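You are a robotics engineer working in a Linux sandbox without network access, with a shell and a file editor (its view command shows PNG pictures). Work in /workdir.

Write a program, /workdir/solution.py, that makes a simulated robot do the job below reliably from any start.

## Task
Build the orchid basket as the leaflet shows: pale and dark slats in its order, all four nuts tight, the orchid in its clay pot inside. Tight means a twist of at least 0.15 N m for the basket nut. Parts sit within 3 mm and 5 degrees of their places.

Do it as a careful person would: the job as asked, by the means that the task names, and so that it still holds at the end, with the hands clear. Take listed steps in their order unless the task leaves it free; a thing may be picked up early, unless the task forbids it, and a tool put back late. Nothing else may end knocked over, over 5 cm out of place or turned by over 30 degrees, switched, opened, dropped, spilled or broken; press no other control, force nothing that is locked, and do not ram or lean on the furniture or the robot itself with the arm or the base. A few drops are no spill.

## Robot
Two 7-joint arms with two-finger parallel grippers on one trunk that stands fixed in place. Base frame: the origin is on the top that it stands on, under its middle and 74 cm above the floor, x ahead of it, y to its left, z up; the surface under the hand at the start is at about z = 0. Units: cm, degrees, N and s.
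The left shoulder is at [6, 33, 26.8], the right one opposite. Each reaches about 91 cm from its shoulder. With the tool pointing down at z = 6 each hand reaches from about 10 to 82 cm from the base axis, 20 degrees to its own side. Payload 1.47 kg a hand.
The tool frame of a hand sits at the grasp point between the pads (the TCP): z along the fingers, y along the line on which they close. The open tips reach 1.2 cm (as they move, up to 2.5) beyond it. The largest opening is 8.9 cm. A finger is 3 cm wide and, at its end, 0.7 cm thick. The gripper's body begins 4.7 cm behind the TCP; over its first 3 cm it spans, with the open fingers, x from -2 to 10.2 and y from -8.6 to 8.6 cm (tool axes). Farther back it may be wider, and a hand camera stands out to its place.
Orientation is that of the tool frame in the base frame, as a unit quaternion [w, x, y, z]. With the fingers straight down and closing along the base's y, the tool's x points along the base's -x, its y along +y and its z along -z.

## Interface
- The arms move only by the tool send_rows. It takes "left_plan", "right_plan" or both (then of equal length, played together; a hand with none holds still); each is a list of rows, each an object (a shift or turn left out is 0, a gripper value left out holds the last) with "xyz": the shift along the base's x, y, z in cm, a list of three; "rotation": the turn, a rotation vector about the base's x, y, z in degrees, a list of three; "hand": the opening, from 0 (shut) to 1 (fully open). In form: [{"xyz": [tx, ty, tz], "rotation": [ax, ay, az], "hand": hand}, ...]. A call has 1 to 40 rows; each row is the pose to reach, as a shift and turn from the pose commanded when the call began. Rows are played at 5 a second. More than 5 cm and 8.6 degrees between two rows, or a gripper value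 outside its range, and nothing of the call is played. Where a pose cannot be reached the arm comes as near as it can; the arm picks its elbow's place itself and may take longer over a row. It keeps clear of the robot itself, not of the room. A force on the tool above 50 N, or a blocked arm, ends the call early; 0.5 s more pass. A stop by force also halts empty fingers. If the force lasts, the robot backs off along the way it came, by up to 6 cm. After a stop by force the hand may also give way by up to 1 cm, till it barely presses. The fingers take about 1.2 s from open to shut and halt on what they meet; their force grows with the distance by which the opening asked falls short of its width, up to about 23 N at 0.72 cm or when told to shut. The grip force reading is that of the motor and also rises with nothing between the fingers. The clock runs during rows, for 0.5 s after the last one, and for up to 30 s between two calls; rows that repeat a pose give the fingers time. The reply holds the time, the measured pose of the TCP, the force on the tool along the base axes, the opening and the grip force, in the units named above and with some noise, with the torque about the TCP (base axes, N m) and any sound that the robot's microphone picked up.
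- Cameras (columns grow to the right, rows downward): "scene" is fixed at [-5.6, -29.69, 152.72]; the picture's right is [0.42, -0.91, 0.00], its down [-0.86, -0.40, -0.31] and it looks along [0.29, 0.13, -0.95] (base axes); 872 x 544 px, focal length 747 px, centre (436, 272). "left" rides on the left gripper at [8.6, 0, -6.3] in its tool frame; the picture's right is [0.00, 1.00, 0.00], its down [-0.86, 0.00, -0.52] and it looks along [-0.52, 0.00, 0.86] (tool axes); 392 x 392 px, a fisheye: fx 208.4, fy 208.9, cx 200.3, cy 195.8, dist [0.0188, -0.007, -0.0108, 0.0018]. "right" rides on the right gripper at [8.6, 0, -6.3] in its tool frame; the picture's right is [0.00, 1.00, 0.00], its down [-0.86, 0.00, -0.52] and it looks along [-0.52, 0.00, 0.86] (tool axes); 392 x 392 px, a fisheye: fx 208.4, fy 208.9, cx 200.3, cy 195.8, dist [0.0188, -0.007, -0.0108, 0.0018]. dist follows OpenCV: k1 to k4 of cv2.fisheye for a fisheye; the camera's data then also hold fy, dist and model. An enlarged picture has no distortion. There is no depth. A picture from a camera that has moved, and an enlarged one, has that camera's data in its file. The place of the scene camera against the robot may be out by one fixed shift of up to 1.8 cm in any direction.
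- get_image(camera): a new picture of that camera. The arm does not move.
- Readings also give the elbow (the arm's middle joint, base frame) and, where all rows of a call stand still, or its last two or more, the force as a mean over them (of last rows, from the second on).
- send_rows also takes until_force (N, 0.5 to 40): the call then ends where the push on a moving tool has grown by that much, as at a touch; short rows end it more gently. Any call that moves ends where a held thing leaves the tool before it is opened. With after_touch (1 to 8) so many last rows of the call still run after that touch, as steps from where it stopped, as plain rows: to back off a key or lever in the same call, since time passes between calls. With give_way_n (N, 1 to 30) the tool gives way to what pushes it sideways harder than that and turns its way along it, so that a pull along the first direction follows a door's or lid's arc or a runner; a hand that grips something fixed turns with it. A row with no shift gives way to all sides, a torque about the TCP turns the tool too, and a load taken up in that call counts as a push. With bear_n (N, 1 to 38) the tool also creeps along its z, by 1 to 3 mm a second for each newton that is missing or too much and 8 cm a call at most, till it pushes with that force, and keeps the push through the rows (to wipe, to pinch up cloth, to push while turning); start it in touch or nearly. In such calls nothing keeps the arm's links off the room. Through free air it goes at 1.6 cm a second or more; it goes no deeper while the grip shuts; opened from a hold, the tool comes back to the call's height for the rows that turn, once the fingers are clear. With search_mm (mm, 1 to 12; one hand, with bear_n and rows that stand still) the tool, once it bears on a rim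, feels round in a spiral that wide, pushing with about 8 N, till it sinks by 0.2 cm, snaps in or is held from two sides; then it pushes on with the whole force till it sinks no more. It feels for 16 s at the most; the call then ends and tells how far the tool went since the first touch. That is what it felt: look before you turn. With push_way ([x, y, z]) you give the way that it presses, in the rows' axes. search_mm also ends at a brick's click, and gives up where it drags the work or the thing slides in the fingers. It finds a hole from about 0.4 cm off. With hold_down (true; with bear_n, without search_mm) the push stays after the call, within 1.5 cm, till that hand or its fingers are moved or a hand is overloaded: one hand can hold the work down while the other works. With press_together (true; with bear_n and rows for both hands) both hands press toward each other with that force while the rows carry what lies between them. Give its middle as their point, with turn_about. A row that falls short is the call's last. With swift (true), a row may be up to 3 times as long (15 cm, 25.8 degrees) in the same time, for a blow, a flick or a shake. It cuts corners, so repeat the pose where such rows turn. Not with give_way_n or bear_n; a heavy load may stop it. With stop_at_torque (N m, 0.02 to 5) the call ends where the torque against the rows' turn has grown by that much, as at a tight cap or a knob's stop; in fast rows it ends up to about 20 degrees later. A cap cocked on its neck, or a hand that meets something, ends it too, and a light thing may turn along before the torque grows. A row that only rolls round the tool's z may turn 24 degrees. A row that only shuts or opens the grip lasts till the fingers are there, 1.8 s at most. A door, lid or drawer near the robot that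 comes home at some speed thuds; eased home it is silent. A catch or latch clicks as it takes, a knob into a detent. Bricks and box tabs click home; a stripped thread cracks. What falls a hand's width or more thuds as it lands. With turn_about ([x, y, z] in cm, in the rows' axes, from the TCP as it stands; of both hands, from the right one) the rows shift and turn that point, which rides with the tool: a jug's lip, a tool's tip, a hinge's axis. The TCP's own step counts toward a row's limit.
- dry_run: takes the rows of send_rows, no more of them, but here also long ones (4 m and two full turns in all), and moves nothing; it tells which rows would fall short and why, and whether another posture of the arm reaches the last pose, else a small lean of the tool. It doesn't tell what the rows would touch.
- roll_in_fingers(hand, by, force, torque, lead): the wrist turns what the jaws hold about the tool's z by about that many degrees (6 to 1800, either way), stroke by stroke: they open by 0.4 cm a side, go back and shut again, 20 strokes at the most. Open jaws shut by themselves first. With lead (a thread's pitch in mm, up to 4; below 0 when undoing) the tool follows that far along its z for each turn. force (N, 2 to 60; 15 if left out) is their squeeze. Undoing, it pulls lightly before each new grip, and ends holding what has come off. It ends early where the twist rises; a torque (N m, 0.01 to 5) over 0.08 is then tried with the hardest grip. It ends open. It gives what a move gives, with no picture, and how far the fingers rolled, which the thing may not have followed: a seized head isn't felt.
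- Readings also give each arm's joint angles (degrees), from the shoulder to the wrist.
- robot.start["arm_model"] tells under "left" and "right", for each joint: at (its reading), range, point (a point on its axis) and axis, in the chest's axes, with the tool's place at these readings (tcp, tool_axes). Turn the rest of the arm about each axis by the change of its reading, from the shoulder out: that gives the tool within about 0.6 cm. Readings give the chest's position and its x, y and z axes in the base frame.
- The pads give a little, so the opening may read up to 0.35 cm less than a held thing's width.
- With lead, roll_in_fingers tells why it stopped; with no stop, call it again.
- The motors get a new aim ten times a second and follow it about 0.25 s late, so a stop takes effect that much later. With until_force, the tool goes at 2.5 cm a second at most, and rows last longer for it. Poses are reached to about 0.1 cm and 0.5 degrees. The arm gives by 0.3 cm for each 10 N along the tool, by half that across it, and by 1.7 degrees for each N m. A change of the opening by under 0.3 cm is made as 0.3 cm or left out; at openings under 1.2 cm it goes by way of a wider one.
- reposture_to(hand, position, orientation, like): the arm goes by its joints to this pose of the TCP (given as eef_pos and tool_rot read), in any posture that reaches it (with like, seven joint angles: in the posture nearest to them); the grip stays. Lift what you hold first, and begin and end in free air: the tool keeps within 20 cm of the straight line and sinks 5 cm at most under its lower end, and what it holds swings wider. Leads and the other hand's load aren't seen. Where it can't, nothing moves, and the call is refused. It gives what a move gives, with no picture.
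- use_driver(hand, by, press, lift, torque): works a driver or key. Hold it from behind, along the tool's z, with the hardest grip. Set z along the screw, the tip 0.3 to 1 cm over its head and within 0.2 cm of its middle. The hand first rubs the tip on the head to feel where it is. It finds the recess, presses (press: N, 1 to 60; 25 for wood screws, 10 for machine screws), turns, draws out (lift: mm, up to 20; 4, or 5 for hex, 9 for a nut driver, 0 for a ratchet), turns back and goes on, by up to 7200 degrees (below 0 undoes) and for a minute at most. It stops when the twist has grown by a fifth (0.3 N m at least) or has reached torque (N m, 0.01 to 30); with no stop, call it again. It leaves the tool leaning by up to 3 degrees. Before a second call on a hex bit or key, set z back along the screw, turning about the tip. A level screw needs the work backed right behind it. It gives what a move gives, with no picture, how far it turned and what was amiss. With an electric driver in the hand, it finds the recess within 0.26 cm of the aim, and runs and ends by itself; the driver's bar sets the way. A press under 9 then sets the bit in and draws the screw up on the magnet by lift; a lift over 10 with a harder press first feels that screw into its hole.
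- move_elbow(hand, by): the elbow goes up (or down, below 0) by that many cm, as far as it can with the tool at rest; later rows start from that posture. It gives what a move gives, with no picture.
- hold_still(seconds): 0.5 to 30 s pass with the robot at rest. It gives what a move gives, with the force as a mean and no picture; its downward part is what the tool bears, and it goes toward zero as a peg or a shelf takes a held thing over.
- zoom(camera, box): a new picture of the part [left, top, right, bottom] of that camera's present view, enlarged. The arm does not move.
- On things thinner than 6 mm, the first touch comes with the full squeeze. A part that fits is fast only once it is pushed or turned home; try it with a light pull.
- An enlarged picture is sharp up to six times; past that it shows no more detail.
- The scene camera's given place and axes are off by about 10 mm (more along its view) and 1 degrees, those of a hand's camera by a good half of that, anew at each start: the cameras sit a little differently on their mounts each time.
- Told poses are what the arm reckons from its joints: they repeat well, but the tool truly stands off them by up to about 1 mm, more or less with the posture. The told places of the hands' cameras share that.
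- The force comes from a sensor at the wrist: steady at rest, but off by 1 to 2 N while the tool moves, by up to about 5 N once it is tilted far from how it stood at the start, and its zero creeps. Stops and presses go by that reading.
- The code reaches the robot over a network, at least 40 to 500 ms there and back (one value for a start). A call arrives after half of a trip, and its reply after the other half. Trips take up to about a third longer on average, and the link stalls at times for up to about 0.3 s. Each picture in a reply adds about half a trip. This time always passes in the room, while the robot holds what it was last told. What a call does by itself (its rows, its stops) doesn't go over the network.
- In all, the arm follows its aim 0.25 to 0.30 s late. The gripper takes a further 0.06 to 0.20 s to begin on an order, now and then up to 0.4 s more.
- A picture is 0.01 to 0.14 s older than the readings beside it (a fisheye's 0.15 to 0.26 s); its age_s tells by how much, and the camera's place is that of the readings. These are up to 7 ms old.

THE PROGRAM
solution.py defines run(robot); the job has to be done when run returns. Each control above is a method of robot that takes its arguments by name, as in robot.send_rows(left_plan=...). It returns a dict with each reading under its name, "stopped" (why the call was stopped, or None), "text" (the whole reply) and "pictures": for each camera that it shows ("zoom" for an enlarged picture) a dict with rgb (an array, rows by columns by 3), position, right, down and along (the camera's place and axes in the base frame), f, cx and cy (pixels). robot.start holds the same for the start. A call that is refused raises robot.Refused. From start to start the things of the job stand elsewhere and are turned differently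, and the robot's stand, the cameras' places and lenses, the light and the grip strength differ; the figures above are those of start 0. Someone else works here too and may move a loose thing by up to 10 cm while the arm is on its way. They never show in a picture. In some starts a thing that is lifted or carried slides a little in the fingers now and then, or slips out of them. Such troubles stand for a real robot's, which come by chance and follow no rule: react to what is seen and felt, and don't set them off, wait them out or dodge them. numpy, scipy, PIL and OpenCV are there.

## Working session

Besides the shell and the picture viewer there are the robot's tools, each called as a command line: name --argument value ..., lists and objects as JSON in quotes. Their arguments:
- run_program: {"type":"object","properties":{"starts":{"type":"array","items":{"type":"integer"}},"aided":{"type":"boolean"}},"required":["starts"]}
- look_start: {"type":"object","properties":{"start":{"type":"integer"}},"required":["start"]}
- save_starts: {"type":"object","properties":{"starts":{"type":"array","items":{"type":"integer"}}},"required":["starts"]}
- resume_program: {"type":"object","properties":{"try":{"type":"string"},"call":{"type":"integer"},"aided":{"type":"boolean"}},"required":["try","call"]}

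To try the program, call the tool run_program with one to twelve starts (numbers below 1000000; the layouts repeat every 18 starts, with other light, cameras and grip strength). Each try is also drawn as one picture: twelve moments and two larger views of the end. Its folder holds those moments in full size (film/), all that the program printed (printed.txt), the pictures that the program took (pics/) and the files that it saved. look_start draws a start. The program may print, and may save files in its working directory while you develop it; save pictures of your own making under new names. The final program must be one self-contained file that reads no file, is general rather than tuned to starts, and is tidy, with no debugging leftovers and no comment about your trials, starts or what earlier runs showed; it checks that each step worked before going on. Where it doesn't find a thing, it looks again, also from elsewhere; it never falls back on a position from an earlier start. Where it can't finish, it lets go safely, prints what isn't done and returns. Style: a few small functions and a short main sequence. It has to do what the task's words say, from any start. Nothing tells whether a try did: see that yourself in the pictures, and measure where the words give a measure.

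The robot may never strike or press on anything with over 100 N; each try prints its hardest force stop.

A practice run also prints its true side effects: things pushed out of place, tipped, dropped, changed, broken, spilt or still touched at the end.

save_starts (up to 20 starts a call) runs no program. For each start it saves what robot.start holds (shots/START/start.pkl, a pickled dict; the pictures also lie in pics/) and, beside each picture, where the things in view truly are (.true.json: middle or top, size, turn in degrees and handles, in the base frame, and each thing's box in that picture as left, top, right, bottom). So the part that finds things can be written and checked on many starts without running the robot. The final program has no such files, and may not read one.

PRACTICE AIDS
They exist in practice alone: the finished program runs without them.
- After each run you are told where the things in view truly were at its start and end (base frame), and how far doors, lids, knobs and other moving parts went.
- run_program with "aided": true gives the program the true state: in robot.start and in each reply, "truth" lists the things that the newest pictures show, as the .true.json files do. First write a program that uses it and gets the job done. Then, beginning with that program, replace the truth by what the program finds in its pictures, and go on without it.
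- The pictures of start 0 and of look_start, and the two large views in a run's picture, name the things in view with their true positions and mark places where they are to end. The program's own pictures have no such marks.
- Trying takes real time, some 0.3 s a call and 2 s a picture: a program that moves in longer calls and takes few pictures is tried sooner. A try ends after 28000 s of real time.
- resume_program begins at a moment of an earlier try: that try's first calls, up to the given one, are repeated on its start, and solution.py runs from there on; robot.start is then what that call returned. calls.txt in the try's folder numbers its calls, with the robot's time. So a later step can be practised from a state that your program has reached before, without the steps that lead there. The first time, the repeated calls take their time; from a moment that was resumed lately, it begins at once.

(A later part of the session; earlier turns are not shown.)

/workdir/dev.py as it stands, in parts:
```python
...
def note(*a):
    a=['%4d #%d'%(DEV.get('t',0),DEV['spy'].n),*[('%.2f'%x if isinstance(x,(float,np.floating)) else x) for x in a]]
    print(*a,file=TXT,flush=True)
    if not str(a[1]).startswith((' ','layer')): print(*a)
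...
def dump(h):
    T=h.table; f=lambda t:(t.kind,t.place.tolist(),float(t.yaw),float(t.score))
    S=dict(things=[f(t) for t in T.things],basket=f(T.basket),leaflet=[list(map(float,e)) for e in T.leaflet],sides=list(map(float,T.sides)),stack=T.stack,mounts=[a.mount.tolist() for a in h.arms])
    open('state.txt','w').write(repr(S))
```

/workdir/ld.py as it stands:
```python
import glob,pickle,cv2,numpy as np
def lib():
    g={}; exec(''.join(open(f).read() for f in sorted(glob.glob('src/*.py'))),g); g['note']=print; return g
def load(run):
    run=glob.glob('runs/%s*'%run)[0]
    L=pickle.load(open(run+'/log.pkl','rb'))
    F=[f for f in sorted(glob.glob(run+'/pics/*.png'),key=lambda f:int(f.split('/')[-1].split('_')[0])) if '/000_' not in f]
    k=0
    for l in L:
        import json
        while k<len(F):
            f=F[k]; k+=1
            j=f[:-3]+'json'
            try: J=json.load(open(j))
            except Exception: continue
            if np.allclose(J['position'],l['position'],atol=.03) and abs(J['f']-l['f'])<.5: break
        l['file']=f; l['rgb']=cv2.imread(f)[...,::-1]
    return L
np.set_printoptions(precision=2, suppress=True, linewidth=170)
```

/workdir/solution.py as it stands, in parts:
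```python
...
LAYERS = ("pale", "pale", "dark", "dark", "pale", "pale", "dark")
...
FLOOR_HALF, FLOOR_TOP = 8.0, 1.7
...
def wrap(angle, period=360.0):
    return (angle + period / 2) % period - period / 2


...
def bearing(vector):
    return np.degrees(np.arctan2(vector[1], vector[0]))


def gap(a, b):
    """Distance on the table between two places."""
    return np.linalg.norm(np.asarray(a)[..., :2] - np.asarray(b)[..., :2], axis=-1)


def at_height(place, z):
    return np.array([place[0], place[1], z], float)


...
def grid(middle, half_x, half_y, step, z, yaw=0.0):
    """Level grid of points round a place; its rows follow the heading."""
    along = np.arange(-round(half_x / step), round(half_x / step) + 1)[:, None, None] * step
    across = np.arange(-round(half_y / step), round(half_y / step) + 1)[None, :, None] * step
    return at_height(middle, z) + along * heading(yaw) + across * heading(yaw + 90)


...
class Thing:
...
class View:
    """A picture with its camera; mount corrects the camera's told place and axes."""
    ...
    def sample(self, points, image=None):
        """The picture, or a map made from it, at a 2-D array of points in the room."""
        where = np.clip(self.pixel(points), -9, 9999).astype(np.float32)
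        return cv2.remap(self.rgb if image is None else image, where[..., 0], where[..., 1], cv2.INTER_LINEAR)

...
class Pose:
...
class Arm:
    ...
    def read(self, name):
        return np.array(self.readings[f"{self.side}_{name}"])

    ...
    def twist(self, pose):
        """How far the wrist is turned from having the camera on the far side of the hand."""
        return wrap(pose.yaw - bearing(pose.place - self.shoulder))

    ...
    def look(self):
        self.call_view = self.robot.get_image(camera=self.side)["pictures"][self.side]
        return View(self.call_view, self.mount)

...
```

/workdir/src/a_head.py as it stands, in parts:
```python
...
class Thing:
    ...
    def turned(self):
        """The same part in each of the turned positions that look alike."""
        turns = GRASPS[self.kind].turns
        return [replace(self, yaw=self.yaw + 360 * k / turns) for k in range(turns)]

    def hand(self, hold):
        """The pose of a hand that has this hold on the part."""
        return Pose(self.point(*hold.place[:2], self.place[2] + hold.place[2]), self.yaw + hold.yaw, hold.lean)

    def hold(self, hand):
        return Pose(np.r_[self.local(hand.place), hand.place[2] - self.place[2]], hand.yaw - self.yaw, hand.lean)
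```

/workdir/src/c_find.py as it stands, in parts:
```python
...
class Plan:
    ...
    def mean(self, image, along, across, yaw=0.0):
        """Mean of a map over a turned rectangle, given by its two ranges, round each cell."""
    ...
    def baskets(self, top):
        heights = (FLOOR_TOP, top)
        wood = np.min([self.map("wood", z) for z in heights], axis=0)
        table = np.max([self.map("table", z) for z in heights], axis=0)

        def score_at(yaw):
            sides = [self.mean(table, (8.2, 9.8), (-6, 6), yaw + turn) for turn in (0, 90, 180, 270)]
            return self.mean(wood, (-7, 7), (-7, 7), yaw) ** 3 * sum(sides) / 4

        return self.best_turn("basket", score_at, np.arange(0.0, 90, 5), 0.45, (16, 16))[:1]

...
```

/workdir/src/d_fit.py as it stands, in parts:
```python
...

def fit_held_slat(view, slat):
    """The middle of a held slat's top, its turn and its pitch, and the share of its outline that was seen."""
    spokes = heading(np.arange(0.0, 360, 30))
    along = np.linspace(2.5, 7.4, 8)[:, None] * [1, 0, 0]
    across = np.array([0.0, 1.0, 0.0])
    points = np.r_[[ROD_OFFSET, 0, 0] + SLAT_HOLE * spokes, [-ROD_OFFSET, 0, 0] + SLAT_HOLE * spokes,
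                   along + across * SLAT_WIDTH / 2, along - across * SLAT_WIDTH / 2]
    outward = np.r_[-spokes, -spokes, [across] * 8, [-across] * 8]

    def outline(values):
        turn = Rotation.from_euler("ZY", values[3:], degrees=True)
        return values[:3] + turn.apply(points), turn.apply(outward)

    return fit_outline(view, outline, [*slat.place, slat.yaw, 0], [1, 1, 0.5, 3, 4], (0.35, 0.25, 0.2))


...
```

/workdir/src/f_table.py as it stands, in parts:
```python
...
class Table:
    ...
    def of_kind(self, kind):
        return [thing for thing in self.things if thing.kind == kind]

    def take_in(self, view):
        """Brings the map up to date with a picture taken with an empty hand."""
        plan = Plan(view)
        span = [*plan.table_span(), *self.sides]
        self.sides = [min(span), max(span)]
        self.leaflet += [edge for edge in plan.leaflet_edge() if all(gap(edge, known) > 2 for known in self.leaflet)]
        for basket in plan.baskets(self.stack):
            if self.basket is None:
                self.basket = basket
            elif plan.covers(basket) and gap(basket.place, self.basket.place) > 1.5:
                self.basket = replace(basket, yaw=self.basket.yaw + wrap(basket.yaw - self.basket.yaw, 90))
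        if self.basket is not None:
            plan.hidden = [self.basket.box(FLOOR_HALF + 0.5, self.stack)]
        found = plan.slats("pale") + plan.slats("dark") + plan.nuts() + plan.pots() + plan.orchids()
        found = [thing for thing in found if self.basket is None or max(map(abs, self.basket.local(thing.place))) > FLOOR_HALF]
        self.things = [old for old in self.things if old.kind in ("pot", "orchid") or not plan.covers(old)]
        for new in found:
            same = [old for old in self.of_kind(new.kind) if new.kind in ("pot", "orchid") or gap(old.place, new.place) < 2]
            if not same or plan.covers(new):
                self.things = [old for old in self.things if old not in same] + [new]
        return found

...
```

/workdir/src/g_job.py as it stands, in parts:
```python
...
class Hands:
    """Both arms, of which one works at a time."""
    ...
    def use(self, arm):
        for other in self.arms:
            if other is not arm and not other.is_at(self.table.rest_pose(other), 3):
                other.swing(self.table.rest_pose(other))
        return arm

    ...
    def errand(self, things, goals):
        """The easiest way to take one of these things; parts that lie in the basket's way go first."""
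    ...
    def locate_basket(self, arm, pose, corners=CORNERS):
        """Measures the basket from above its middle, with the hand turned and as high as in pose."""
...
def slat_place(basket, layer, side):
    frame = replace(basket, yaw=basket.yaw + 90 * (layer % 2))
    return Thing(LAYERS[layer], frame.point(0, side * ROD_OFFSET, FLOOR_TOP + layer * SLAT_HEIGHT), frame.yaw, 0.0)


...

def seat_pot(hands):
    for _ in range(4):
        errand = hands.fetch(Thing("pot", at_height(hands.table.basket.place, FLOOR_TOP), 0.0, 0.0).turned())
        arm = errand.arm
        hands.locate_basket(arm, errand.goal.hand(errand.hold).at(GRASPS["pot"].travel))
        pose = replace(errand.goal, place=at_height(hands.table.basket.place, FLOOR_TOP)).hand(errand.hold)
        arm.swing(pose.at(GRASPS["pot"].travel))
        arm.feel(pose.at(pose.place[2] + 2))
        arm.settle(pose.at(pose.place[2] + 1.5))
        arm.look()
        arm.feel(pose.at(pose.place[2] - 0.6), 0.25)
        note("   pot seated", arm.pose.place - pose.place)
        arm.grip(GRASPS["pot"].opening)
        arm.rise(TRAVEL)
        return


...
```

```bash
cd /workdir && python3 - <<'E'
s=open('src/f_table.py').read()
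s=s.replace("gap(basket.place, self.basket.place) > 1.5:","gap(basket.place, self.basket.place) > 0.5 + self.stack / 3:")
open('src/f_table.py','w').write(s)
s=open('src/c_find.py').read()
s=s.replace("np.arange(0.0, 90, 5), 0.45,","np.arange(0.0, 90, 5), 0.45,")
open('src/c_find.py','w').write(s)
s=open('src/d_fit.py').read()
s=s.replace('''def fit_held_slat(''','''def along_grain(view, basket):
    """The bare floor, turned so that its heading follows the grain of its wood."""
    shade = np.log(view.sample(grid(basket.place, 7, 7, 0.1, FLOOR_TOP, basket.yaw)).sum(2) + 20)
    shade = cv2.GaussianBlur(shade, (0, 0), 2)
    along, across = (np.abs(np.median(np.diff(shade, axis=axis), axis=1 - axis)).mean() for axis in (0, 1))
    note("grain", along * 1000, across * 1000, basket.yaw)
    return replace(basket, yaw=basket.yaw + (90 if along > across else 0))


def fit_held_slat(''')
open('src/d_fit.py','w').write(s)
s=open('src/g_job.py').read()
s=s.replace('''def seat_pot(hands):''','''def study_floor(hands):
    basket = hands.table.basket
    arm = hands.use(min(hands.arms, key=lambda arm: abs(gap(arm.shoulder, basket.place) - 40)))
    azimuth = bearing(basket.place - arm.shoulder)
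    hands.locate_basket(arm, Pose(at_height(basket.place, TRAVEL), azimuth + wrap(basket.yaw - azimuth, 90)))
    hands.table.basket = along_grain(arm.look(), hands.table.basket)


def seat_pot(hands):''').replace("    seat_pot(hands)\n    for","    study_floor(hands)\n    seat_pot(hands)\n    for")
open('src/g_job.py','w').write(s)
E
cat > mk.sh <<'E'
#!/bin/bash
cat src/[a-z]_*.py dev.py $1 > solution.py; python3 -m py_compile solution.py
E
chmod +x mk.sh; ./mk.sh
cat > t7.py <<'E'
# offline dry test of the planner
from ld import *
import time
g=lib(); globals().update(g)
class Rb: pass
for s in (0,7,4):
    r=Rb(); r.start=pickle.load(open(f'shots/{s}/start.pkl','rb')); t=time.time(); h=Hands(r)
    for p in pickle.load(open(f'runs/008_start{s}/log.pkl','rb')): h.table.take_in(View(p,np.zeros(6)))
    T=h.table; print(s,{k:len(T.of_kind(k)) for k in GRASPS},T.sides,np.array(T.leaflet)[:,:2].T,T.basket,T.of_kind('orchid'),time.time()-t)
    t=time.time(); e=h.errand(T.of_kind('pot'),Thing("pot", at_height(T.basket.place, FLOOR_TOP), 0.0, 0.0).turned()); print('pot',e.cost,e.arm.side,e.goal is not None,time.time()-t); T.things=[x for x in T.things if x.kind!='pot']
    for layer,side in product(range(7),(-1,1)):
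        t=time.time(); e=h.errand(T.of_kind(LAYERS[layer]),slat_place(T.basket,layer,side).turned())
        if e.arm is None: print('none'); continue
        print(layer,side,'%.1f'%e.cost,e.arm.side,e.thing.place[:2],'tw %.0f'%e.arm.twist(e.thing.hand(e.hold)),e.hold.place[0].round(1),e.hold.lean,e.goal is not None and '%.0f'%e.arm.twist(e.goal.hand(e.hold)),'%.1fs'%(time.time()-t))
        T.things=[x for x in T.things if gap(x.place,e.thing.place)>1]; T.stack=1.7+1.2*(layer+1)
E
python3 t7.py
```

```text
0 {'pale': 8, 'dark': 6, 'nut': 4, 'pot': 1, 'orchid': 1} [np.float64(-74.99861233843436), np.float64(48.278731782433475)] [[ 58.02  58.02  58.27  58.77  58.02  58.27  58.52  58.27  58.52  58.02  58.52  59.02  58.4   58.4 ]
 [  1.62   4.62  -7.88 -27.88  -1.38  -4.88 -24.88 -10.88 -16.13   7.62 -21.88 -30.88 -19.16 -13.5 ]] Thing(kind='basket', place=array([ 35.77, -13.13,   0.  ]), yaw=np.float64(0.0), score=np.float32(0.88091344)) [Thing(kind='orchid', place=array([53.9 , 17.75,  0.  ]), yaw=np.float64(112.0), score=np.float32(0.46759123))] 26.061610221862793
pot 12.437775247471967 right True 0.03701281547546387
0 -1 11.6 right [24.08  0.22] tw -73 0.0 0.0 -25 0.1s
0 1 14.1 right [29.83  7.22] tw -62 1.5 0.0 -40 0.1s
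1 -1 14.4 right [ 58.15 -45.41] tw -51 0.0 0.0 61 0.1s
1 1 14.4 left [31.61 12.53] tw 43 0.0 0.0 -27 0.1s
2 -1 11.1 right [ 49.08 -14.78] tw 73 0.0 0.0 -25 0.1s
2 1 11.8 right [ 26.4  -26.66] tw -14 -1.5 0.0 -42 0.1s
3 -1 13.9 right [ 40.71 -42.5 ] tw -45 0.0 0.0 61 0.1s
3 1 14.8 right [ 34.21 -65.25] tw -99 0.0 0.0 50 0.1s
4 -1 15.0 left [33.61 18.28] tw 32 0.0 0.0 60 0.1s
4 1 15.0 left [35.36 24.78] tw 12 -1.5 0.0 55 0.1s
5 -1 15.3 right [ 34.21 -57.25] tw -139 0.0 0.0 61 0.1s
5 1 29.1 left [22.61 37.28] tw 101 -5.9 12.0 False 0.1s
6 -1 16.0 left [47.61 35.28] tw -8 -2.8 0.0 63 0.0s
6 1 16.6 right [ 22.15 -37.66] tw 47 0.4 -12.0 -41 0.0s
7 {'pale': 6, 'dark': 4, 'nut': 4, 'pot': 1, 'orchid': 1} [np.float64(-41.99), np.float64(75.13038987359695)] [[53.91 53.91 53.66 53.91 53.66 53.91 53.66 53.41 53.41 54.29 54.04 54.29]
 [17.38 20.38 33.88 14.38 30.88 23.38 27.88 38.13 41.13  4.41 10.91  7.41]] Thing(kind='basket', place=array([31.41, 23.13,  0.  ]), yaw=np.float64(15.0), score=np.float32(0.8606854)) [Thing(kind='orchid', place=array([44.41, 51.88,  0.  ]), yaw=np.float64(91.0), score=np.float32(0.52255553))] 25.708633184432983
pot 14.11464542957277 left True 0.016600847244262695
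0 -1 14.2 left [49.33 33.25] tw 88 0.0 0.0 45 0.0s
0 1 14.8 left [20.33 37.25] tw -12 0.4 -12.0 24 0.0s
1 -1 14.9 left [30.16 61.38] tw 102 0.0 0.0 -60 0.0s
1 1 14.7 right [ 34.32 -14.25] tw -53 0.0 0.0 35 0.0s
2 -1 12.7 left [25.86  8.23] tw 40 2.8 0.0 42 0.0s
2 1 15.7 right [28.32 -7.  ] tw -49 0.0 0.0 -54 0.0s
3 -1 16.0 left [28.32 -2.  ] tw 57 0.0 0.0 -60 0.0s
3 1 14.4 right [24.36  2.48] tw -63 0.0 0.0 35 0.0s
4 -1 15.4 right [ 36.8  -30.92] tw 16 0.0 0.0 -47 0.0s
4 1 15.9 left [26.58 51.25] tw -42 0.0 0.0 25 0.0s
none
none
none
none
4 {'pale': 8, 'dark': 6, 'nut': 4, 'pot': 1, 'orchid': 1} [np.float64(-75.22255089092735), np.float64(48.845348431473184)] [[ 52.72  52.72  52.72  52.47  52.72  52.72  51.85  51.85  51.85  53.65  53.39  53.14  53.67]
 [ -3.06 -10.06  -6.56 -15.81   4.44  -0.06 -27.15 -24.15 -20.65   8.85   2.24 -13.26   6.62]] Thing(kind='basket', place=array([ 19.35, -15.15,   0.  ]), yaw=np.float64(30.0), score=np.float32(0.5007199)) [Thing(kind='orchid', place=array([44.9 , 15.35,  0.  ]), yaw=np.float64(80.0), score=np.float32(0.25131655))] 23.29368495941162
pot 25.641067782040523 left False 0.03344917297363281
0 -1 12.5 right [30.42  0.12] tw -46 0.0 0.0 -8 0.1s
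0 1 15.2 left [28.89  6.74] tw 53 0.0 0.0 -74 0.1s
1 -1 16.1 right [ 22.66 -60.72] tw -133 0.0 0.0 72 0.1s
1 1 16.9 left [21.8  15.56] tw 44 0.0 0.0 21 0.1s
2 -1 13.4 right [ 38.17 -20.88] tw 63 0.0 0.0 -8 0.0s
2 1 14.2 right [ 49.86 -36.01] tw -0 0.0 0.0 -36 0.0s
3 -1 14.6 left [41.55 35.81] tw -17 0.0 0.0 8 0.0s
3 1 17.7 right [ 29.11 -35.76] tw 3 1.9 -12.0 54 0.0s
4 -1 15.2 left [25.89 11.74] tw 47 0.0 0.0 -77 0.0s
4 1 16.2 right [ 34.16 -51.72] tw 38 0.0 0.0 -36 0.0s
5 -1 16.8 left [24.3  35.31] tw 144 -1.5 0.0 8 0.0s
5 1 17.1 left [18.55 21.81] tw 41 0.4 -12.0 21 0.0s
6 -1 15.6 right [ 30.66 -45.97] tw 18 2.8 0.0 -7 0.0s
6 1 15.5 right [ 22.91 -41.22] tw 20 1.5 0.0 -34 0.0s
```

```bash
cd /workdir
./mk.sh; ls src; grep -c "" solution.py
```

```text
a_head.py
b_view.py
c_find.py
d_fit.py
e_arm.py
f_table.py
g_job.py
1029
```

run_program --starts '[5,0,4,7]' --aided true

```text
start 5: the program crashed; ended at 999 s after 487 calls; force stops 0; side effects: ob slat7 is still touched; picture: runs/014_start5/film.png
truly, at the start (base frame, cm): basket floor middle [36.0, -13.0, 5.7], turned -90.0 degrees; clay pot middle [48.9, 4.6, 3.8], turned -85.0 degrees; orchid middle [55.4, 17.7, 10.5], turned -75.0 degrees; pale basket slat middle [30.2, -0.3, 0.6], turned 2.0 degrees; pale basket slat middle [21.5, 5.1, 0.6], turned 9.0 degrees; pale basket slat middle [33.6, 11.6, 0.6], turned 4.0 degrees; pale basket slat middle [31.0, 19.1, 0.6], turned 23.0 degrees; dark basket slat middle [23.9, -25.8, 0.6], turned -13.0 degrees; dark basket slat middle [44.2, -32.4, 0.6], turned -4.0 degrees; dark basket slat middle [55.7, -53.9, 0.6], turned 84.0 degrees; dark basket slat middle [27.4, -42.3, 0.6], turned -1.0 degrees; pale basket slat middle [32.7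, 39.6, 0.6], turned 21.0 degrees; pale basket slat middle [40.2, 26.4, 0.6], turned 5.0 degrees; pale basket slat middle [33.2, -51.7, 0.6], turned 2.0 degrees; pale basket slat middle [34.6, -62.5, 0.6], turned 2.0 degrees; dark basket slat middle [33.2, -47.6, 0.6], turned 1.0 degrees
truly, at the end (base frame, cm): basket floor middle [36.0, -13.0, 5.7], turned -90.0 degrees; clay pot middle [36.1, -13.0, 5.5], turned -55.0 degrees; orchid middle [55.4, 17.7, 10.5], turned -75.0 degrees; pale basket slat middle [42.0, -13.1, 2.3], turned 91.0 degrees; pale basket slat middle [30.1, -13.0, 2.3], turned 90.0 degrees; pale basket slat middle [42.0, -13.0, 7.1], turned 90.0 degrees; pale basket slat middle [29.9, -13.0, 7.1], turned -89.0 degrees; dark basket slat middle [42.0, -13.0, 4.7], turned 90.0 degrees; dark basket slat middle [30.1, -13.0, 4.7], turned 90.0 degrees; dark basket slat middle [36.0, -7.1, 5.9], turned -180.0 degrees; dark basket slat middle [29.8, -12.9, 22.9], turned 87.0 degrees; pale basket slat middle [36.0, -7.1, 3.5], turned 0.0 degrees; pale basket slat middle [35.9, -7.1, 8.3], turned 0.0 degrees; pale basket slat middle [36.0, -19.1, 8.3], turned 0.0 degrees; pale basket slat middle [36.0, -19.0, 3.5], turned -180.0 degrees; dark basket slat middle [42.0, -13.0, 9.5], turned 90.0 degrees
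  79 #28 survey {'pale': 8, 'dark': 6, 'nut': 4, 'pot': 1, 'orchid': 1} sides [-75.46  49.24] leaflet [ 55.66 -33.47] [57.92  4.57] basket (array([ 35.92, -13.39]), 0.0) [('orchid', array([56.38, 16.71]), 115.0), ('pot', array([49.13,  4.28]), 0.0), ('nut', array([ 52.  , -22.66]), 0.0), ('nut', array([ 26.21, -38.7 ]), 0.0), ('nut', array([ 22.27, -52.12]), 0.0), ('nut', array([ 47.52, -49.37]), 0.0)]
 115 #44 mount [ 0.35 -0.37  0.42 -0.64 -0.09 -0.08] 34 10 0.10
 161 #61 mount [-0.26  0.29 -0.04 -0.08 -0.3  -0.16] 34 9 0.09
 177 #67 grain 5.85 3.55 -0.03
 342 #146 STOP 146 send_rows stopped in row 5 (left hand): the held thing left the tool; the commanded pose is now the measured one
max elbow y 38.5 side 49.23712359070227 cpu 132.948866555
Traceback (most recent call last):
  File "solution.py", line 1022, in run
    try: (globals().get('main') or _run)(robot)
         ~~~~~~~~~~~~~~~~~~~~~~~~~~~~~~~^^^^^^^
  File "solution.py", line 978, in run
    lay_slat(hands, layer, side)
    ~~~~~~~~^^^^^^^^^^^^^^^^^^^^
  File "solution.py", line 961, in lay_slat
    if thread_slat(hands, errand, layer, side):
       ~~~~~~~~~~~^^^^^^^^^^^^^^^^^^^^^^^^^^^^
  File "solution.py", line 955, in thread_slat
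    raise Failed("a slat does not go onto its rods")
<run_path>.Failed: a slat does not go onto its rods

start 0: the program crashed; ended at 962 s after 435 calls; force stops 0; side effects: none; picture: runs/014_start0/film.png
truly, at the start (base frame, cm): basket floor middle [36.0, -13.0, 5.7], turned -90.0 degrees; clay pot middle [44.6, 3.3, 3.8], turned -12.0 degrees; orchid middle [53.6, 20.1, 10.5], turned -62.0 degrees; pale basket slat middle [23.9, 0.2, 0.6], turned -13.0 degrees; pale basket slat middle [29.7, 7.2, 0.6], turned -3.0 degrees; pale basket slat middle [31.7, 13.2, 0.6], turned -178.0 degrees; pale basket slat middle [22.6, 37.9, 0.6], turned -85.0 degrees; dark basket slat middle [26.3, -26.7, 0.6], turned 2.0 degrees; dark basket slat middle [49.1, -15.1, 0.6], turned 96.0 degrees; dark basket slat middle [21.8, -37.8, 0.6], turned 30.0 degrees; dark basket slat middle [34.0, -65.4, 0.6], turned -147.0 degrees; pale basket slat middle [33.6, 18.9, 0.6], turned 3.0 degrees; pale basket slat middle [35.4, 25.3, 0.6], turned -6.0 degrees; pale basket slat middle [58.0, -45.5, 0.6], turned -65.0 degrees; pale basket slat middle [34.2, -57.3, 0.6], turned 1.0 degrees; dark basket slat middle [40.7, -42.6, 0.6], turned -60.0 degrees
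truly, at the end (base frame, cm): basket floor middle [36.0, -13.1, 5.7], turned -90.0 degrees; clay pot middle [36.0, -13.1, 5.5], turned -13.0 degrees; orchid middle [53.6, 20.1, 10.5], turned -62.0 degrees; pale basket slat middle [42.1, -13.1, 2.3], turned 90.0 degrees; pale basket slat middle [30.1, -13.0, 2.3], turned -90.0 degrees; pale basket slat middle [36.0, -7.1, 3.5], turned -180.0 degrees; pale basket slat middle [22.6, 37.9, 0.6], turned -85.0 degrees; dark basket slat middle [42.0, -13.1, 4.7], turned 90.0 degrees; dark basket slat middle [49.1, -15.1, 0.6], turned 96.0 degrees; dark basket slat middle [21.8, -37.8, 0.6], turned 30.0 degrees; dark basket slat middle [36.1, -7.0, 5.9], turned 0.0 degrees; pale basket slat middle [36.0, -19.1, 3.5], turned 0.0 degrees; pale basket slat middle [30.0, -13.0, 7.1], turned -90.0 degrees; pale basket slat middle [36.1, -7.1, 8.3], turned 180.0 degrees; pale basket slat middle [42.1, -13.1, 7.1], turned -90.0 degrees; dark basket slat middle [30.1, -13.2, 4.7], turned 90.0 degrees
 409 send_rows stopped in row 2 (left hand): the arm was blocked; the commanded pose is now the measured one
 904 #411 STOP 411 send_rows stopped in row 2 (left hand): the arm was blocked (forearm on something outside); the commanded pose is now the measured one
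 905 #412 STOP 412 send_rows stopped in row 2 (left hand): the arm was blocked; the commanded pose is now the measured one
 910 #414 STOP 414 send_rows stopped in row 2 (left hand): the arm was blocked; the commanded pose is now the measured one
 912 #415 STOP 415 send_rows stopped in row 2 (left hand): the arm was blocked (forearm on something outside); the commanded pose is now the measured one
 918 #417 STOP 417 send_rows stopped in row 3 (left hand): the arm was blocked (forearm on something outside); the commanded pose is now the measured one
 919 #418 STOP 418 send_rows stopped in row 3 (left hand): the arm was blocked (forearm on something outside); the commanded pose is now the measured one
 923 #420 STOP 420 send_rows stopped in row 2 (left hand): the arm was blocked (forearm on something outside); the commanded pose is now the measured one
 937 #425 STOP 425 send_rows stopped in row 3 (left hand): the arm was blocked (forearm on something outside); the commanded pose is now the measured one
 943 #427 STOP 427 send_rows stopped in row 3 (left hand): the arm was blocked (forearm on something outside); the commanded pose is now the measured one
 944 #428 STOP 428 send_rows stopped in row 2 (left hand): the arm was blocked; the commanded pose is now the measured one
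 949 #430 STOP 430 send_rows stopped in row 2 (left hand): the arm was blocked; the commanded pose is now the measured one
max elbow y 40.19 side 48.82030689953343 cpu 175.13242621
Traceback (most recent call last):
  File "solution.py", line 1022, in run
    try: (globals().get('main') or _run)(robot)
         ~~~~~~~~~~~~~~~~~~~~~~~~~~~~~~~^^^^^^^
  File "solution.py", line 978, in run
    lay_slat(hands, layer, side)
    ~~~~~~~~^^^^^^^^^^^^^^^^^^^^
  File "solution.py", line 960, in lay_slat
    errand = hands.fetch(slat_place(hands.table.basket, layer, side).turned())
  File "solution.py", line 870, in fetch
    raise Failed(f"no {kind} part could be picked up")
<run_path>.Failed: no pale part could be picked up

start 4: the program crashed; ended at 731 s after 305 calls; force stops 0; side effects: ob slat5 is still touched; picture: runs/014_start4/film.png
truly, at the start (base frame, cm): basket floor middle [19.0, -15.7, 5.7], turned 119.0 degrees; clay pot middle [43.8, 3.1, 3.8], turned 56.0 degrees; orchid middle [44.9, 16.7, 10.5], turned -109.0 degrees; pale basket slat middle [29.8, 0.2, 0.6], turned 7.0 degrees; pale basket slat middle [28.9, 7.1, 0.6], turned 2.0 degrees; pale basket slat middle [25.8, 11.9, 0.6], turned 1.0 degrees; pale basket slat middle [21.7, 16.2, 0.6], turned -5.0 degrees; dark basket slat middle [37.5, -20.8, 0.6], turned -95.0 degrees; dark basket slat middle [28.4, -35.8, 0.6], turned -3.0 degrees; dark basket slat middle [49.0, -35.7, 0.6], turned 178.0 degrees; dark basket slat middle [22.1, -41.4, 0.6], turned -1.0 degrees; pale basket slat middle [18.3, 22.3, 0.6], turned -2.0 degrees; pale basket slat middle [24.2, 35.6, 0.6], turned 150.0 degrees; pale basket slat middle [33.5, -51.8, 0.6], turned 3.0 degrees; pale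 basket slat middle [22.1, -60.8, 0.6], turned 168.0 degrees; dark basket slat middle [30.0, -46.0, 0.6], turned -6.0 degrees
truly, at the end (base frame, cm): basket floor middle [18.8, -15.7, 5.7], turned 119.0 degrees; clay pot middle [18.8, -15.8, 5.5], turned 27.0 degrees; orchid middle [44.9, 16.7, 10.5], turned -109.0 degrees; pale basket slat middle [13.9, -14.7, 2.7], turned -69.0 degrees; pale basket slat middle [24.1, -12.7, 2.3], turned -61.0 degrees; pale basket slat middle [25.8, 11.9, 0.6], turned 1.0 degrees; pale basket slat middle [21.7, 16.2, 0.6], turned -5.0 degrees; dark basket slat middle [37.5, -20.8, 0.6], turned -95.0 degrees; dark basket slat middle [13.6, -18.4, 22.5], turned 119.0 degrees; dark basket slat middle [49.0, -35.7, 0.6], turned 178.0 degrees; dark basket slat middle [22.1, -41.4, 0.6], turned -1.0 degrees; pale basket slat middle [18.3, 22.3, 0.6], turned -2.0 degrees; pale basket slat middle [24.2, 35.6, 0.6], turned 150.0 degrees; pale basket slat middle [21.8, -20.9, 3.0], turned 29.0 degrees; pale basket slat middle [15.9, -10.5, 4.1], turned 29.0 degrees; dark basket slat middle [30.0, -46.0, 0.6], turned -6.0 degrees
  87 #28 survey {'pale': 8, 'dark': 6, 'nut': 4, 'pot': 1, 'orchid': 1} sides [-75.16  48.7 ] leaflet [ 51.85 -28.88] [53.91  8.51] basket (array([ 19.35, -15.15]), 30.0) [('orchid', array([44.56, 14.94]), 65.0), ('pot', array([44.41,  3.37]), 0.0), ('nut', array([ 26.6 , -30.63]), 0.0), ('nut', array([ 46.23, -26.16]), 0.0), ('nut', array([ 54.61, -45.39]), 0.0), ('nut', array([ 44.36, -46.58]), 0.0)]
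  97 #30 STOP 30 send_rows stopped in row 5 (left hand): the arm was blocked; the commanded pose is now the measured one
 100 #31 STOP 31 send_rows stopped in row 9 (left hand): the arm was blocked (forearm on something outside); the commanded pose is now the measured one
 126 #43 mount [-0.54 -0.37  0.69 -0.66  0.19  0.06] 36 14 0.06
 178 #60 mount [-0.36  0.51  0.48 -0.1   0.15  0.16] 36 10 0.10
 195 #66 grain 5.99 3.00 28.71
max elbow y 40.61 side 48.83739224650492 cpu 101.634268618
Traceback (most recent call last):
  File "solution.py", line 1022, in run
    try: (globals().get('main') or _run)(robot)
         ~~~~~~~~~~~~~~~~~~~~~~~~~~~~~~~^^^^^^^
  File "solution.py", line 978, in run
    lay_slat(hands, layer, side)
    ~~~~~~~~^^^^^^^^^^^^^^^^^^^^
  File "solution.py", line 961, in lay_slat
    if thread_slat(hands, errand, layer, side):
       ~~~~~~~~~~~^^^^^^^^^^^^^^^^^^^^^^^^^^^^
  File "solution.py", line 955, in thread_slat
    raise Failed("a slat does not go onto its rods")
<run_path>.Failed: a slat does not go onto its rods

start 7: the program crashed; ended at 441 s after 210 calls; force stops 0; side effects: ob slat0 is still touched; picture: runs/014_start7/film.png
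truly, at the start (base frame, cm): basket floor middle [31.5, 23.4, 5.7], turned 106.0 degrees; clay pot middle [30.1, 44.0, 3.8], turned 173.0 degrees; orchid middle [45.0, 53.5, 10.5], turned -90.0 degrees; pale basket slat middle [20.4, 37.4, 0.6], turned 4.0 degrees; pale basket slat middle [57.4, 56.9, 0.6], turned -67.0 degrees; pale basket slat middle [49.0, 33.1, 0.6], turned 89.0 degrees; pale basket slat middle [26.6, 51.0, 0.6], turned 1.0 degrees; dark basket slat middle [25.9, 8.4, 0.6], turned -10.0 degrees; dark basket slat middle [23.9, 2.7, 0.6], turned -2.0 degrees; dark basket slat middle [29.0, -2.0, 0.6], turned -1.0 degrees; dark basket slat middle [29.0, -7.0, 0.6], turned 1.0 degrees; pale basket slat middle [32.4, 74.1, 0.6], turned 156.0 degrees; pale basket slat middle [30.6, 61.3, 0.6], turned 152.0 degrees; pale basket slat middle [35.0, -14.2, 0.6], turned 162.0 degrees; pale basket slat middle [37.3, -30.9, 0.6], turned -160.0 degrees; dark basket slat middle [12.3, -12.2, 0.6], turned 0.0 degrees
truly, at the end (base frame, cm): basket floor middle [31.5, 23.4, 5.7], turned 106.0 degrees; clay pot middle [31.5, 23.2, 5.5], turned 83.0 degrees; orchid middle [45.0, 53.5, 10.5], turned -90.0 degrees; pale basket slat middle [29.0, 28.9, 22.8], turned 16.0 degrees; pale basket slat middle [57.4, 56.9, 0.6], turned -67.0 degrees; pale basket slat middle [37.3, 25.1, 2.3], turned -74.0 degrees; pale basket slat middle [26.6, 51.0, 0.6], turned 1.0 degrees; dark basket slat middle [25.9, 8.4, 0.6], turned -10.0 degrees; dark basket slat middle [23.9, 2.7, 0.6], turned -2.0 degrees; dark basket slat middle [29.0, -2.0, 0.6], turned -1.0 degrees; dark basket slat middle [29.0, -7.0, 0.6], turned 1.0 degrees; pale basket slat middle [32.4, 74.1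, 0.6], turned 156.0 degrees; pale basket slat middle [30.6, 61.3, 0.6], turned 152.0 degrees; pale basket slat middle [25.7, 21.7, 2.3], turned -74.0 degrees; pale basket slat middle [37.3, -30.9, 0.6], turned -160.0 degrees; dark basket slat middle [12.3, -12.2, 0.6], turned 0.0 degrees
  80 #28 survey {'pale': 8, 'dark': 6, 'nut': 5, 'pot': 1, 'orchid': 1} sides [-41.99  84.1 ] leaflet [53.41  2.19] [54.33 41.13] basket (array([31.63, 23.4 ]), 15.0) [('nut', array([40.43, 10.26]), 0.0), ('pot', array([30.38, 44.02]), 0.0), ('nut', array([38.14, 71.65]), 0.0), ('orchid', array([44.89, 52.4 ]), 86.0), ('nut', array([39.62, -4.49]), 0.0), ('nut', array([ 48.26, -11.22]), 0.0), ('nut', array([ 38.63, -22.05]), 0.0)]
 117 #44 mount [ 0.36 -0.05  0.48 -0.14 -0.36 -0.2 ] 40 12 0.08
 165 #61 mount [ 0.11 -0.32 -0.25  0.2  -0.39 -0.16] 47 12 0.09
 181 #67 grain 6.74 1.85 16.43
max elbow y 40.89 side 84.1002964217328 cpu 83.150108261
Traceback (most recent call last):
  File "solution.py", line 1022, in run
    try: (globals().get('main') or _run)(robot)
         ~~~~~~~~~~~~~~~~~~~~~~~~~~~~~~~^^^^^^^
  File "solution.py", line 978, in run
    lay_slat(hands, layer, side)
    ~~~~~~~~^^^^^^^^^^^^^^^^^^^^
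  File "solution.py", line 961, in lay_slat
    if thread_slat(hands, errand, layer, side):
       ~~~~~~~~~~~^^^^^^^^^^^^^^^^^^^^^^^^^^^^
  File "solution.py", line 955, in thread_slat
    raise Failed("a slat does not go onto its rods")
<run_path>.Failed: a slat does not go onto its rods
```

```bash
cd /workdir && tail -32 runs/014_start5/notes.txt | cut -c1-170; echo; tail -n +5 runs/014_start7/notes.txt | cut -c1-170; echo; tail -n +7 runs/014_start4/notes.txt | cut -c1-170
```

```text
 774 #355    held [-0.06 -0.03  0.  ] 0.34 0.89 0.90
 779 #357    low 10.58 seat 10.65
 783 #360 layer 5 1
 810 #370    pick pale right [ 33.13 -51.68   2.7 ] yaw 2.36 tw 36.89 hold 0.00 0.00 cost 17.00 w 2.00 True
 813 #373    basket [ 35.84 -13.1 ] 0.44 [ 35.86 -13.03] 90.10 0.82
 821 #377    held [-0.05  0.07 -0.01] -0.24 -0.20 0.82
 828 #381    low 10.31 seat 10.41
 831 #384 layer 6 -1
 856 #394    pick dark right [ 33.12 -47.58   2.7 ] yaw 1.01 tw 29.26 hold 0.00 0.00 cost 14.36 w 2.00 True
 859 #397    basket [ 35.96 -13.13] 0.53 [ 35.97 -13.05] 90.17 0.91
 867 #401    held [-0.02  0.02 -0.07] -0.02 0.70 0.82
 875 #406    low 11.61 seat 11.72
 878 #409 layer 6 1
 901 #418    pick dark right [ 30.13 -42.27   2.7 ] yaw -1.40 tw 19.60 hold 2.80 0.00 cost 15.46 w 2.00 True
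 904 #421    basket [ 35.97 -13.05] 0.53 [ 35.96 -13.06] 90.13 0.89
 912 #425    held [-0.08  0.2  -0.13] -0.05 0.35 0.70
 916 #428    low 14.09 seat 11.77
 919 #432    basket [ 35.96 -13.06] 0.54 [ 35.93 -13.08] 90.21 0.94
 929 #437    held [ 0.1  -0.2   0.04] 0.46 -0.20 0.68
 932 #439    low 14.55 seat 11.72
 935 #443    basket [ 36.03 -13.08] 0.54 [ 35.95 -13.06] 90.19 0.88
 943 #447    held [ 0.2 -0.1 -0.1] 2.07 1.32 0.70
 946 #450    low 14.88 seat 11.92
 950 #454    basket [ 35.95 -13.06] 0.53 [ 35.93 -13.04] 90.12 0.94
 957 #458    held [-0.04  0.25  0.17] -0.40 -1.85 0.60
 962 #461    low 14.34 seat 11.75
 965 #465    basket [ 35.93 -13.04] 0.53 [ 35.94 -13.05] 90.16 0.88
 973 #469    held [ 0.07 -0.08  0.01] 0.64 1.61 0.65
 980 #474    low 14.30 seat 11.83
 983 #478    basket [ 35.94 -13.05] 0.53 [ 35.95 -13.05] 90.15 0.90
 992 #483    held [ 0.03  0.   -0.05] 0.06 0.41 0.60
 997 #486    low 14.31 seat 11.87

 181 #67 grain 6.74 1.85 16.43
 195 #72    measure pot [30.05 43.76  7.5 ] 0.63
 204 #76    pick pot left [30.05 43.76  7.2 ] yaw 60.00 tw 35.90 hold 0.00 0.00 cost 13.72 w 5.67 True
 207 #79    basket [31.41 23.3 ] 0.33 [31.39 23.36] 106.51 0.60
 222 #85    pot seated [-0.02 -0.03  0.01]
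 226 #87 layer 0 -1
 250 #96    pick pale left [49.02 33.12  2.7 ] yaw 89.18 tw 89.04 hold 0.00 0.00 cost 13.48 w 2.00 True
 254 #100    basket [31.49 23.36] 0.47 [31.44 23.39] 106.48 0.94
 262 #104    held [-0.05 -0.04 -0.04] 0.49 0.31 0.97
 267 #106    low 8.68 seat 4.48
 271 #109 layer 0 1
 297 #119    pick pale right [ 34.86 -14.15   2.7 ] yaw -18.76 tw -51.92 hold 0.00 0.00 cost 14.73 w 2.00 True
 300 #122    basket [31.44 23.39] 0.52 [31.42 23.4 ] 105.71 0.93
 312 #129    held [-0.1   0.   -0.01] -0.63 0.22 0.95
 317 #131    low 8.71 seat 4.37
 320 #134 layer 1 -1
 347 #144    pick pale left [20.81 37.41  2.95] yaw 4.67 tw -11.89 hold 0.42 -12.00 cost 14.71 w 2.00 True
 349 #147    basket [31.42 23.3 ] 0.46 [31.42 23.36] 106.50 0.88
 357 #151    held [0.6  0.13 0.46] 0.69 -4.59 0.53
 361 #154    low 14.56 seat 5.47
 364 #158    basket [31.42 23.26] 0.47 [31.39 23.34] 106.49 0.95
 374 #163    held [-0.01 -0.05 -0.12] 0.28 2.35 0.50
 377 #165    low 14.25 seat 5.47
 380 #169    basket [31.39 23.24] 0.48 [31.39 23.35] 106.48 0.90
 388 #173    held [ 0.07 -0.05 -0.19] 0.06 1.28 0.60
 392 #176    low 14.24 seat 5.65
 396 #180    basket [31.39 23.25] 0.49 [31.41 23.34] 106.55 0.94
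 405 #185    held [-0.11  0.   -0.02] -0.01 1.09 0.65
 408 #187    low 14.29 seat 5.66
 411 #191    basket [31.41 23.24] 0.47 [31.42 23.35] 106.54 0.90
 419 #195    held [ 0.13 -0.03  0.08] -0.09 0.91 0.60
 424 #198    low 14.25 seat 5.66
 427 #202    basket [31.42 23.25] 0.47 [31.4  23.34] 106.51 0.93
 435 #206    held [ 0.02 -0.02  0.03] 0.37 0.80 0.60
 439 #209    low 14.35 seat 5.64

 195 #66 grain 5.99 3.00 28.71
 213 #71    measure pot [43.84  3.36  7.5 ] 0.70
 224 #75    pick pot left [43.84  2.95  7.45] yaw -90.00 tw -51.54 hold 0.42 -12.00 cost 25.76 w 5.71 False
 224 #75    aside [36.   24.77  0.  ] 90.00 5.36
 261 #86    measure pot [36.09 24.79  7.5 ] 0.70
 272 #90    pick pot left [36.09 24.79  7.2 ] yaw 120.00 tw 135.26 hold 0.00 0.00 cost 15.70 w 5.71 True
 277 #94    basket [ 18.85 -15.68] 0.51 [ 18.9  -15.58] 118.66 0.74
 294 #99    pot seated [ 0.06 -0.03  0.01]
 298 #101 layer 0 -1
 325 #110    pick pale left [28.81  7.12  2.7 ] yaw 2.13 tw 50.74 hold 0.00 0.00 cost 15.53 w 1.99 True
 327 #113    basket [ 18.9  -15.68] 0.53 [ 18.87 -15.61] 118.70 0.88
 337 #117    held [-0.04  0.05  0.03] 0.40 -0.29 0.93
 343 #119    low 8.63 seat 4.36
 347 #122 layer 0 1
 374 #131    pick pale left [29.74  0.2   2.7 ] yaw 6.96 tw 61.07 hold 0.00 0.00 cost 12.51 w 1.99 True
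 377 #134    basket [ 18.87 -15.71] 0.52 [ 18.89 -15.59] 118.70 0.94
 385 #141    held [ 0.77 -1.43 -0.33] -8.93 39.42 0.47
 397 #146    low 12.01 seat 4.40
 401 #150    basket [ 18.89 -15.69] 0.54 [ 18.88 -15.59] 118.70 0.84
 410 #157    held [-0.06 -0.28 -1.39] -5.02 21.79 0.57
 418 #159    low 12.54 seat 13.01
 422 #162 layer 1 -1
 455 #172    pick pale right [ 22.16 -60.74   2.7 ] yaw 167.45 tw -132.77 hold 0.00 0.00 cost 15.91 w 1.99 True
 460 #176    basket [ 18.88 -15.79] 0.50 [ 18.84 -15.67] 118.79 0.94
 475 #183    held [ 0.13  0.02 -0.09] -0.64 -0.68 0.85
 480 #185    low 8.63 seat 5.69
 484 #188 layer 1 1
 513 #197    pick pale right [ 33.54 -51.71   2.7 ] yaw 2.46 tw 36.65 hold 0.00 0.00 cost 16.38 w 1.99 True
 516 #200    basket [ 18.84 -15.77] 0.50 [ 18.82 -15.65] 118.80 0.94
 526 #204    held [-0.01  0.04 -0.02] -0.60 0.18 0.93
 532 #206    low 8.69 seat 5.57
 536 #209 layer 2 -1
 565 #219    pick dark left [41.01 36.12  2.7 ] yaw -10.97 tw -16.07 hold 0.00 0.00 cost 14.69 w 1.99 True
 569 #222    basket [ 18.82 -15.65] 0.50 [ 18.73 -15.59] 119.43 0.90
 579 #226    held [-0.06  0.06  0.02] 0.26 0.31 0.95
 585 #228    low 8.69 seat 6.84
 589 #231 layer 2 1
 621 #241    pick dark right [ 30.31 -35.77   2.95] yaw -4.10 tw 2.38 hold 1.92 -12.00 cost 17.80 w 1.99 True
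 624 #244    basket [ 18.93 -15.59] 0.51 [ 18.96 -15.56] 118.72 0.85
 633 #248    held [ 0.09  0.01 -0.03] -0.88 0.69 0.85
 639 #251    low 14.32 seat 7.13
 643 #255    basket [ 18.86 -15.56] 0.49 [ 18.95 -15.57] 118.74 0.86
 652 #259    held [ 0.01 -0.    0.04] -0.02 0.68 0.68
 656 #261    low 14.79 seat 7.20
 660 #265    basket [ 18.85 -15.67] 0.47 [ 18.94 -15.57] 118.77 0.88
 669 #269    held [ 0.06 -0.06 -0.14] 0.29 -0.78 0.68
 678 #274    low 14.64 seat 7.30
 682 #278    basket [ 18.94 -15.67] 0.46 [ 18.96 -15.57] 118.77 0.84
 691 #282    held [-0.1   0.07 -0.09] -0.83 1.06 0.70
 695 #284    low 14.59 seat 7.39
 699 #288    basket [ 18.86 -15.57] 0.51 [ 18.96 -15.57] 118.78 0.88
 708 #292    held [-0.03  0.06  0.01] 0.01 0.46 0.90
 712 #294    low 14.54 seat 7.39
 716 #298    basket [ 18.96 -15.67] 0.50 [ 18.96 -15.59] 118.77 0.79
 725 #302    held [ 0.07 -0.1  -0.  ] 0.09 0.27 0.90
 729 #304    low 14.57 seat 7.43
```

```bash
cd /workdir && grep -n "pick\|low\|STOP\|held" runs/014_start0/notes.txt | cut -c1-170 | head -48; grep -A8 "STOP 146" runs/014_start5/notes.txt | cut -c1-170;  grep -B3 "STOP 146" runs/014_start5/notes.txt | cut -c1-170
```

```text
7: 204 #75    pick pot right [44.43  3.35  7.2 ] yaw 30.00 tw -13.41 hold 0.00 0.00 cost 11.89 w 5.61 True
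11: 255 #100    pick pale right [23.85  0.2   2.7 ] yaw -13.02 tw -74.75 hold 0.00 0.00 cost 11.77 w 2.01 True
13: 266 #107    held [-0.05  0.04  0.02] -0.06 -0.36 0.85
14: 274 #111    low 8.72 seat 4.37
16: 306 #124    pick pale left [29.76  7.21  2.7 ] yaw -3.34 tw 43.98 hold 0.00 0.00 cost 13.73 w 2.01 True
18: 316 #131    held [-0.02  0.   -0.03] -0.22 -0.00 0.95
19: 321 #133    low 8.67 seat 4.42
21: 353 #146    pick pale right [ 57.95 -45.47   2.7 ] yaw -64.59 tw -51.11 hold 0.00 0.00 cost 14.24 w 3.33 True
22: 382 #158    pick pale left [31.68 13.2   2.7 ] yaw 1.61 tw 39.22 hold 0.00 0.00 cost 14.43 w 2.01 True
24: 393 #165    held [ 0.03 -0.03  0.08] -0.11 -0.36 0.95
25: 398 #167    low 8.70 seat 5.55
27: 428 #180    pick pale left [33.55 18.87  2.7 ] yaw 3.03 tw 30.17 hold 0.00 0.00 cost 15.04 w 2.01 True
29: 441 #189    held [-0.04 -0.   -0.05] -0.17 -0.01 1.00
30: 446 #191    low 8.68 seat 5.66
32: 479 #204    pick dark right [ 24.86 -26.8    2.7 ] yaw 1.86 tw -16.35 hold -1.50 0.00 cost 12.01 w 2.01 True
34: 490 #211    held [-0.04  0.26  0.05] -0.09 1.64 0.75
35: 493 #213    low 14.17 seat 6.72
37: 506 #222    held [ 0.03 -0.12 -0.1 ] 0.41 0.32 0.78
38: 512 #225    low 8.68 seat 6.80
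40: 541 #237    pick dark right [ 40.65 -42.54   2.7 ] yaw -59.49 tw -44.12 hold 0.00 0.00 cost 14.22 w 2.01 True
42: 552 #244    held [-0.06  0.15  0.09] -0.08 0.55 0.88
43: 558 #246    low 8.69 seat 6.76
45: 590 #259    pick dark right [ 34.07 -65.37   2.7 ] yaw -146.26 tw -97.21 hold 0.00 0.00 cost 14.31 w 2.01 True
47: 603 #267    held [-0.11 -0.07 -0.07] 0.18 0.76 0.95
48: 608 #269    low 8.68 seat 8.10
50: 639 #282    pick dark left [46.18 35.95  2.7 ] yaw -5.53 tw -9.73 hold -1.50 0.00 cost 15.38 w 2.01 True
52: 654 #292    held [-0.08 -0.03 -0.03] -0.19 -0.09 0.90
53: 657 #294    low 13.95 seat 8.04
55: 669 #302    held [0.05 0.05 0.04] -0.32 0.12 0.97
56: 672 #304    low 13.98 seat 8.05
58: 683 #312    held [ 0.07 -0.03  0.05] 0.17 0.59 1.00
59: 688 #314    low 8.65 seat 8.03
61: 721 #327    pick pale right [ 34.21 -57.21   2.7 ] yaw -178.61 tw -137.99 hold 0.00 0.00 cost 15.30 w 2.01 True
63: 735 #335    held [-0.06  0.1   0.08] 0.40 0.33 0.90
64: 742 #338    low 9.27 seat 9.19
66: 772 #351    pick pale left [32.57 25.55  2.7 ] yaw -6.07 tw 9.57 hold -2.80 0.00 cost 15.35 w 2.01 True
68: 783 #358    held [-0.   -0.01 -0.08] -0.38 0.00 1.00
69: 788 #360    low 9.21 seat 9.21
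71: 813 #370    pick pale right [ 52.7  -41.58   2.7 ] yaw -56.00 tw -45.60 hold 0.00 0.00 cost 13.90 w 3.33 True
72: 841 #382    pick pale right [ 52.83 -41.72   2.7 ] yaw 125.74 tw 136.27 hold 0.00 0.00 cost 17.24 w 2.01 True
74: 854 #390    held [-0.03 -0.06  0.11] 0.30 0.27 0.95
75: 861 #394    low 10.29 seat 10.33
77: 880 #402 STOP 402 send_rows stopped in row 2 (left hand): the arm was blocked (forearm on something outside); the commanded pose is now the measured one
78: 880 #402    pick pale left [22.46 38.22  2.95] yaw -84.00 tw -101.61 hold -0.42 12.00 cost 24.67 w 3.33 True
80: 893 #406 STOP 406 send_rows stopped in row 2 (left hand): the arm was blocked (forearm on something outside); the commanded pose is now the measured one
81: 898 #408 STOP 408 send_rows stopped in row 3 (left hand): the arm was blocked (forearm on something outside); the commanded pose is now the measured one
82: 898 #408    pick pale left [22.61 38.29  2.95] yaw -84.00 tw -101.68 hold -0.42 12.00 cost 30.80 w 3.33 True
83: 899 #409 STOP 409 send_rows stopped in row 2 (left hand): the arm was blocked; the commanded pose is now the measured one
 342 #146 STOP 146 send_rows stopped in row 5 (left hand): the held thing left the tool; the commanded pose is now the measured one
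 342 #148    basket [ 35.96 -13.22] 0.50 [ 36.   -13.13] 89.99 0.80
 367 #157    pick pale left [32.82 39.62  2.7 ] yaw 20.26 tw 6.38 hold 0.00 0.00 cost 14.57 w 2.00 True
 371 #160    basket [ 36.   -13.13] 0.46 [ 36.02 -13.09] 89.93 0.86
 379 #164    held [-0.1  -0.03 -0.08] 0.14 0.42 0.90
 384 #166    low 8.72 seat 5.67
 388 #169 layer 1 1
 416 #179    pick pale right [ 34.51 -62.39   2.7 ] yaw -178.23 tw -132.36 hold 0.00 0.00 cost 15.13 w 2.00 True
 422 #183    basket [ 35.82 -13.09] 0.49 [ 35.84 -13.01] 89.96 0.88
 310 #132    low 8.67 seat 4.45
 313 #135 layer 1 -1
 340 #145    pick pale left [33.72 11.6   2.7 ] yaw 3.93 tw 41.58 hold 0.00 0.00 cost 14.33 w 2.00 True
 342 #146 STOP 146 send_rows stopped in row 5 (left hand): the held thing left the tool; the commanded pose is now the measured one
```

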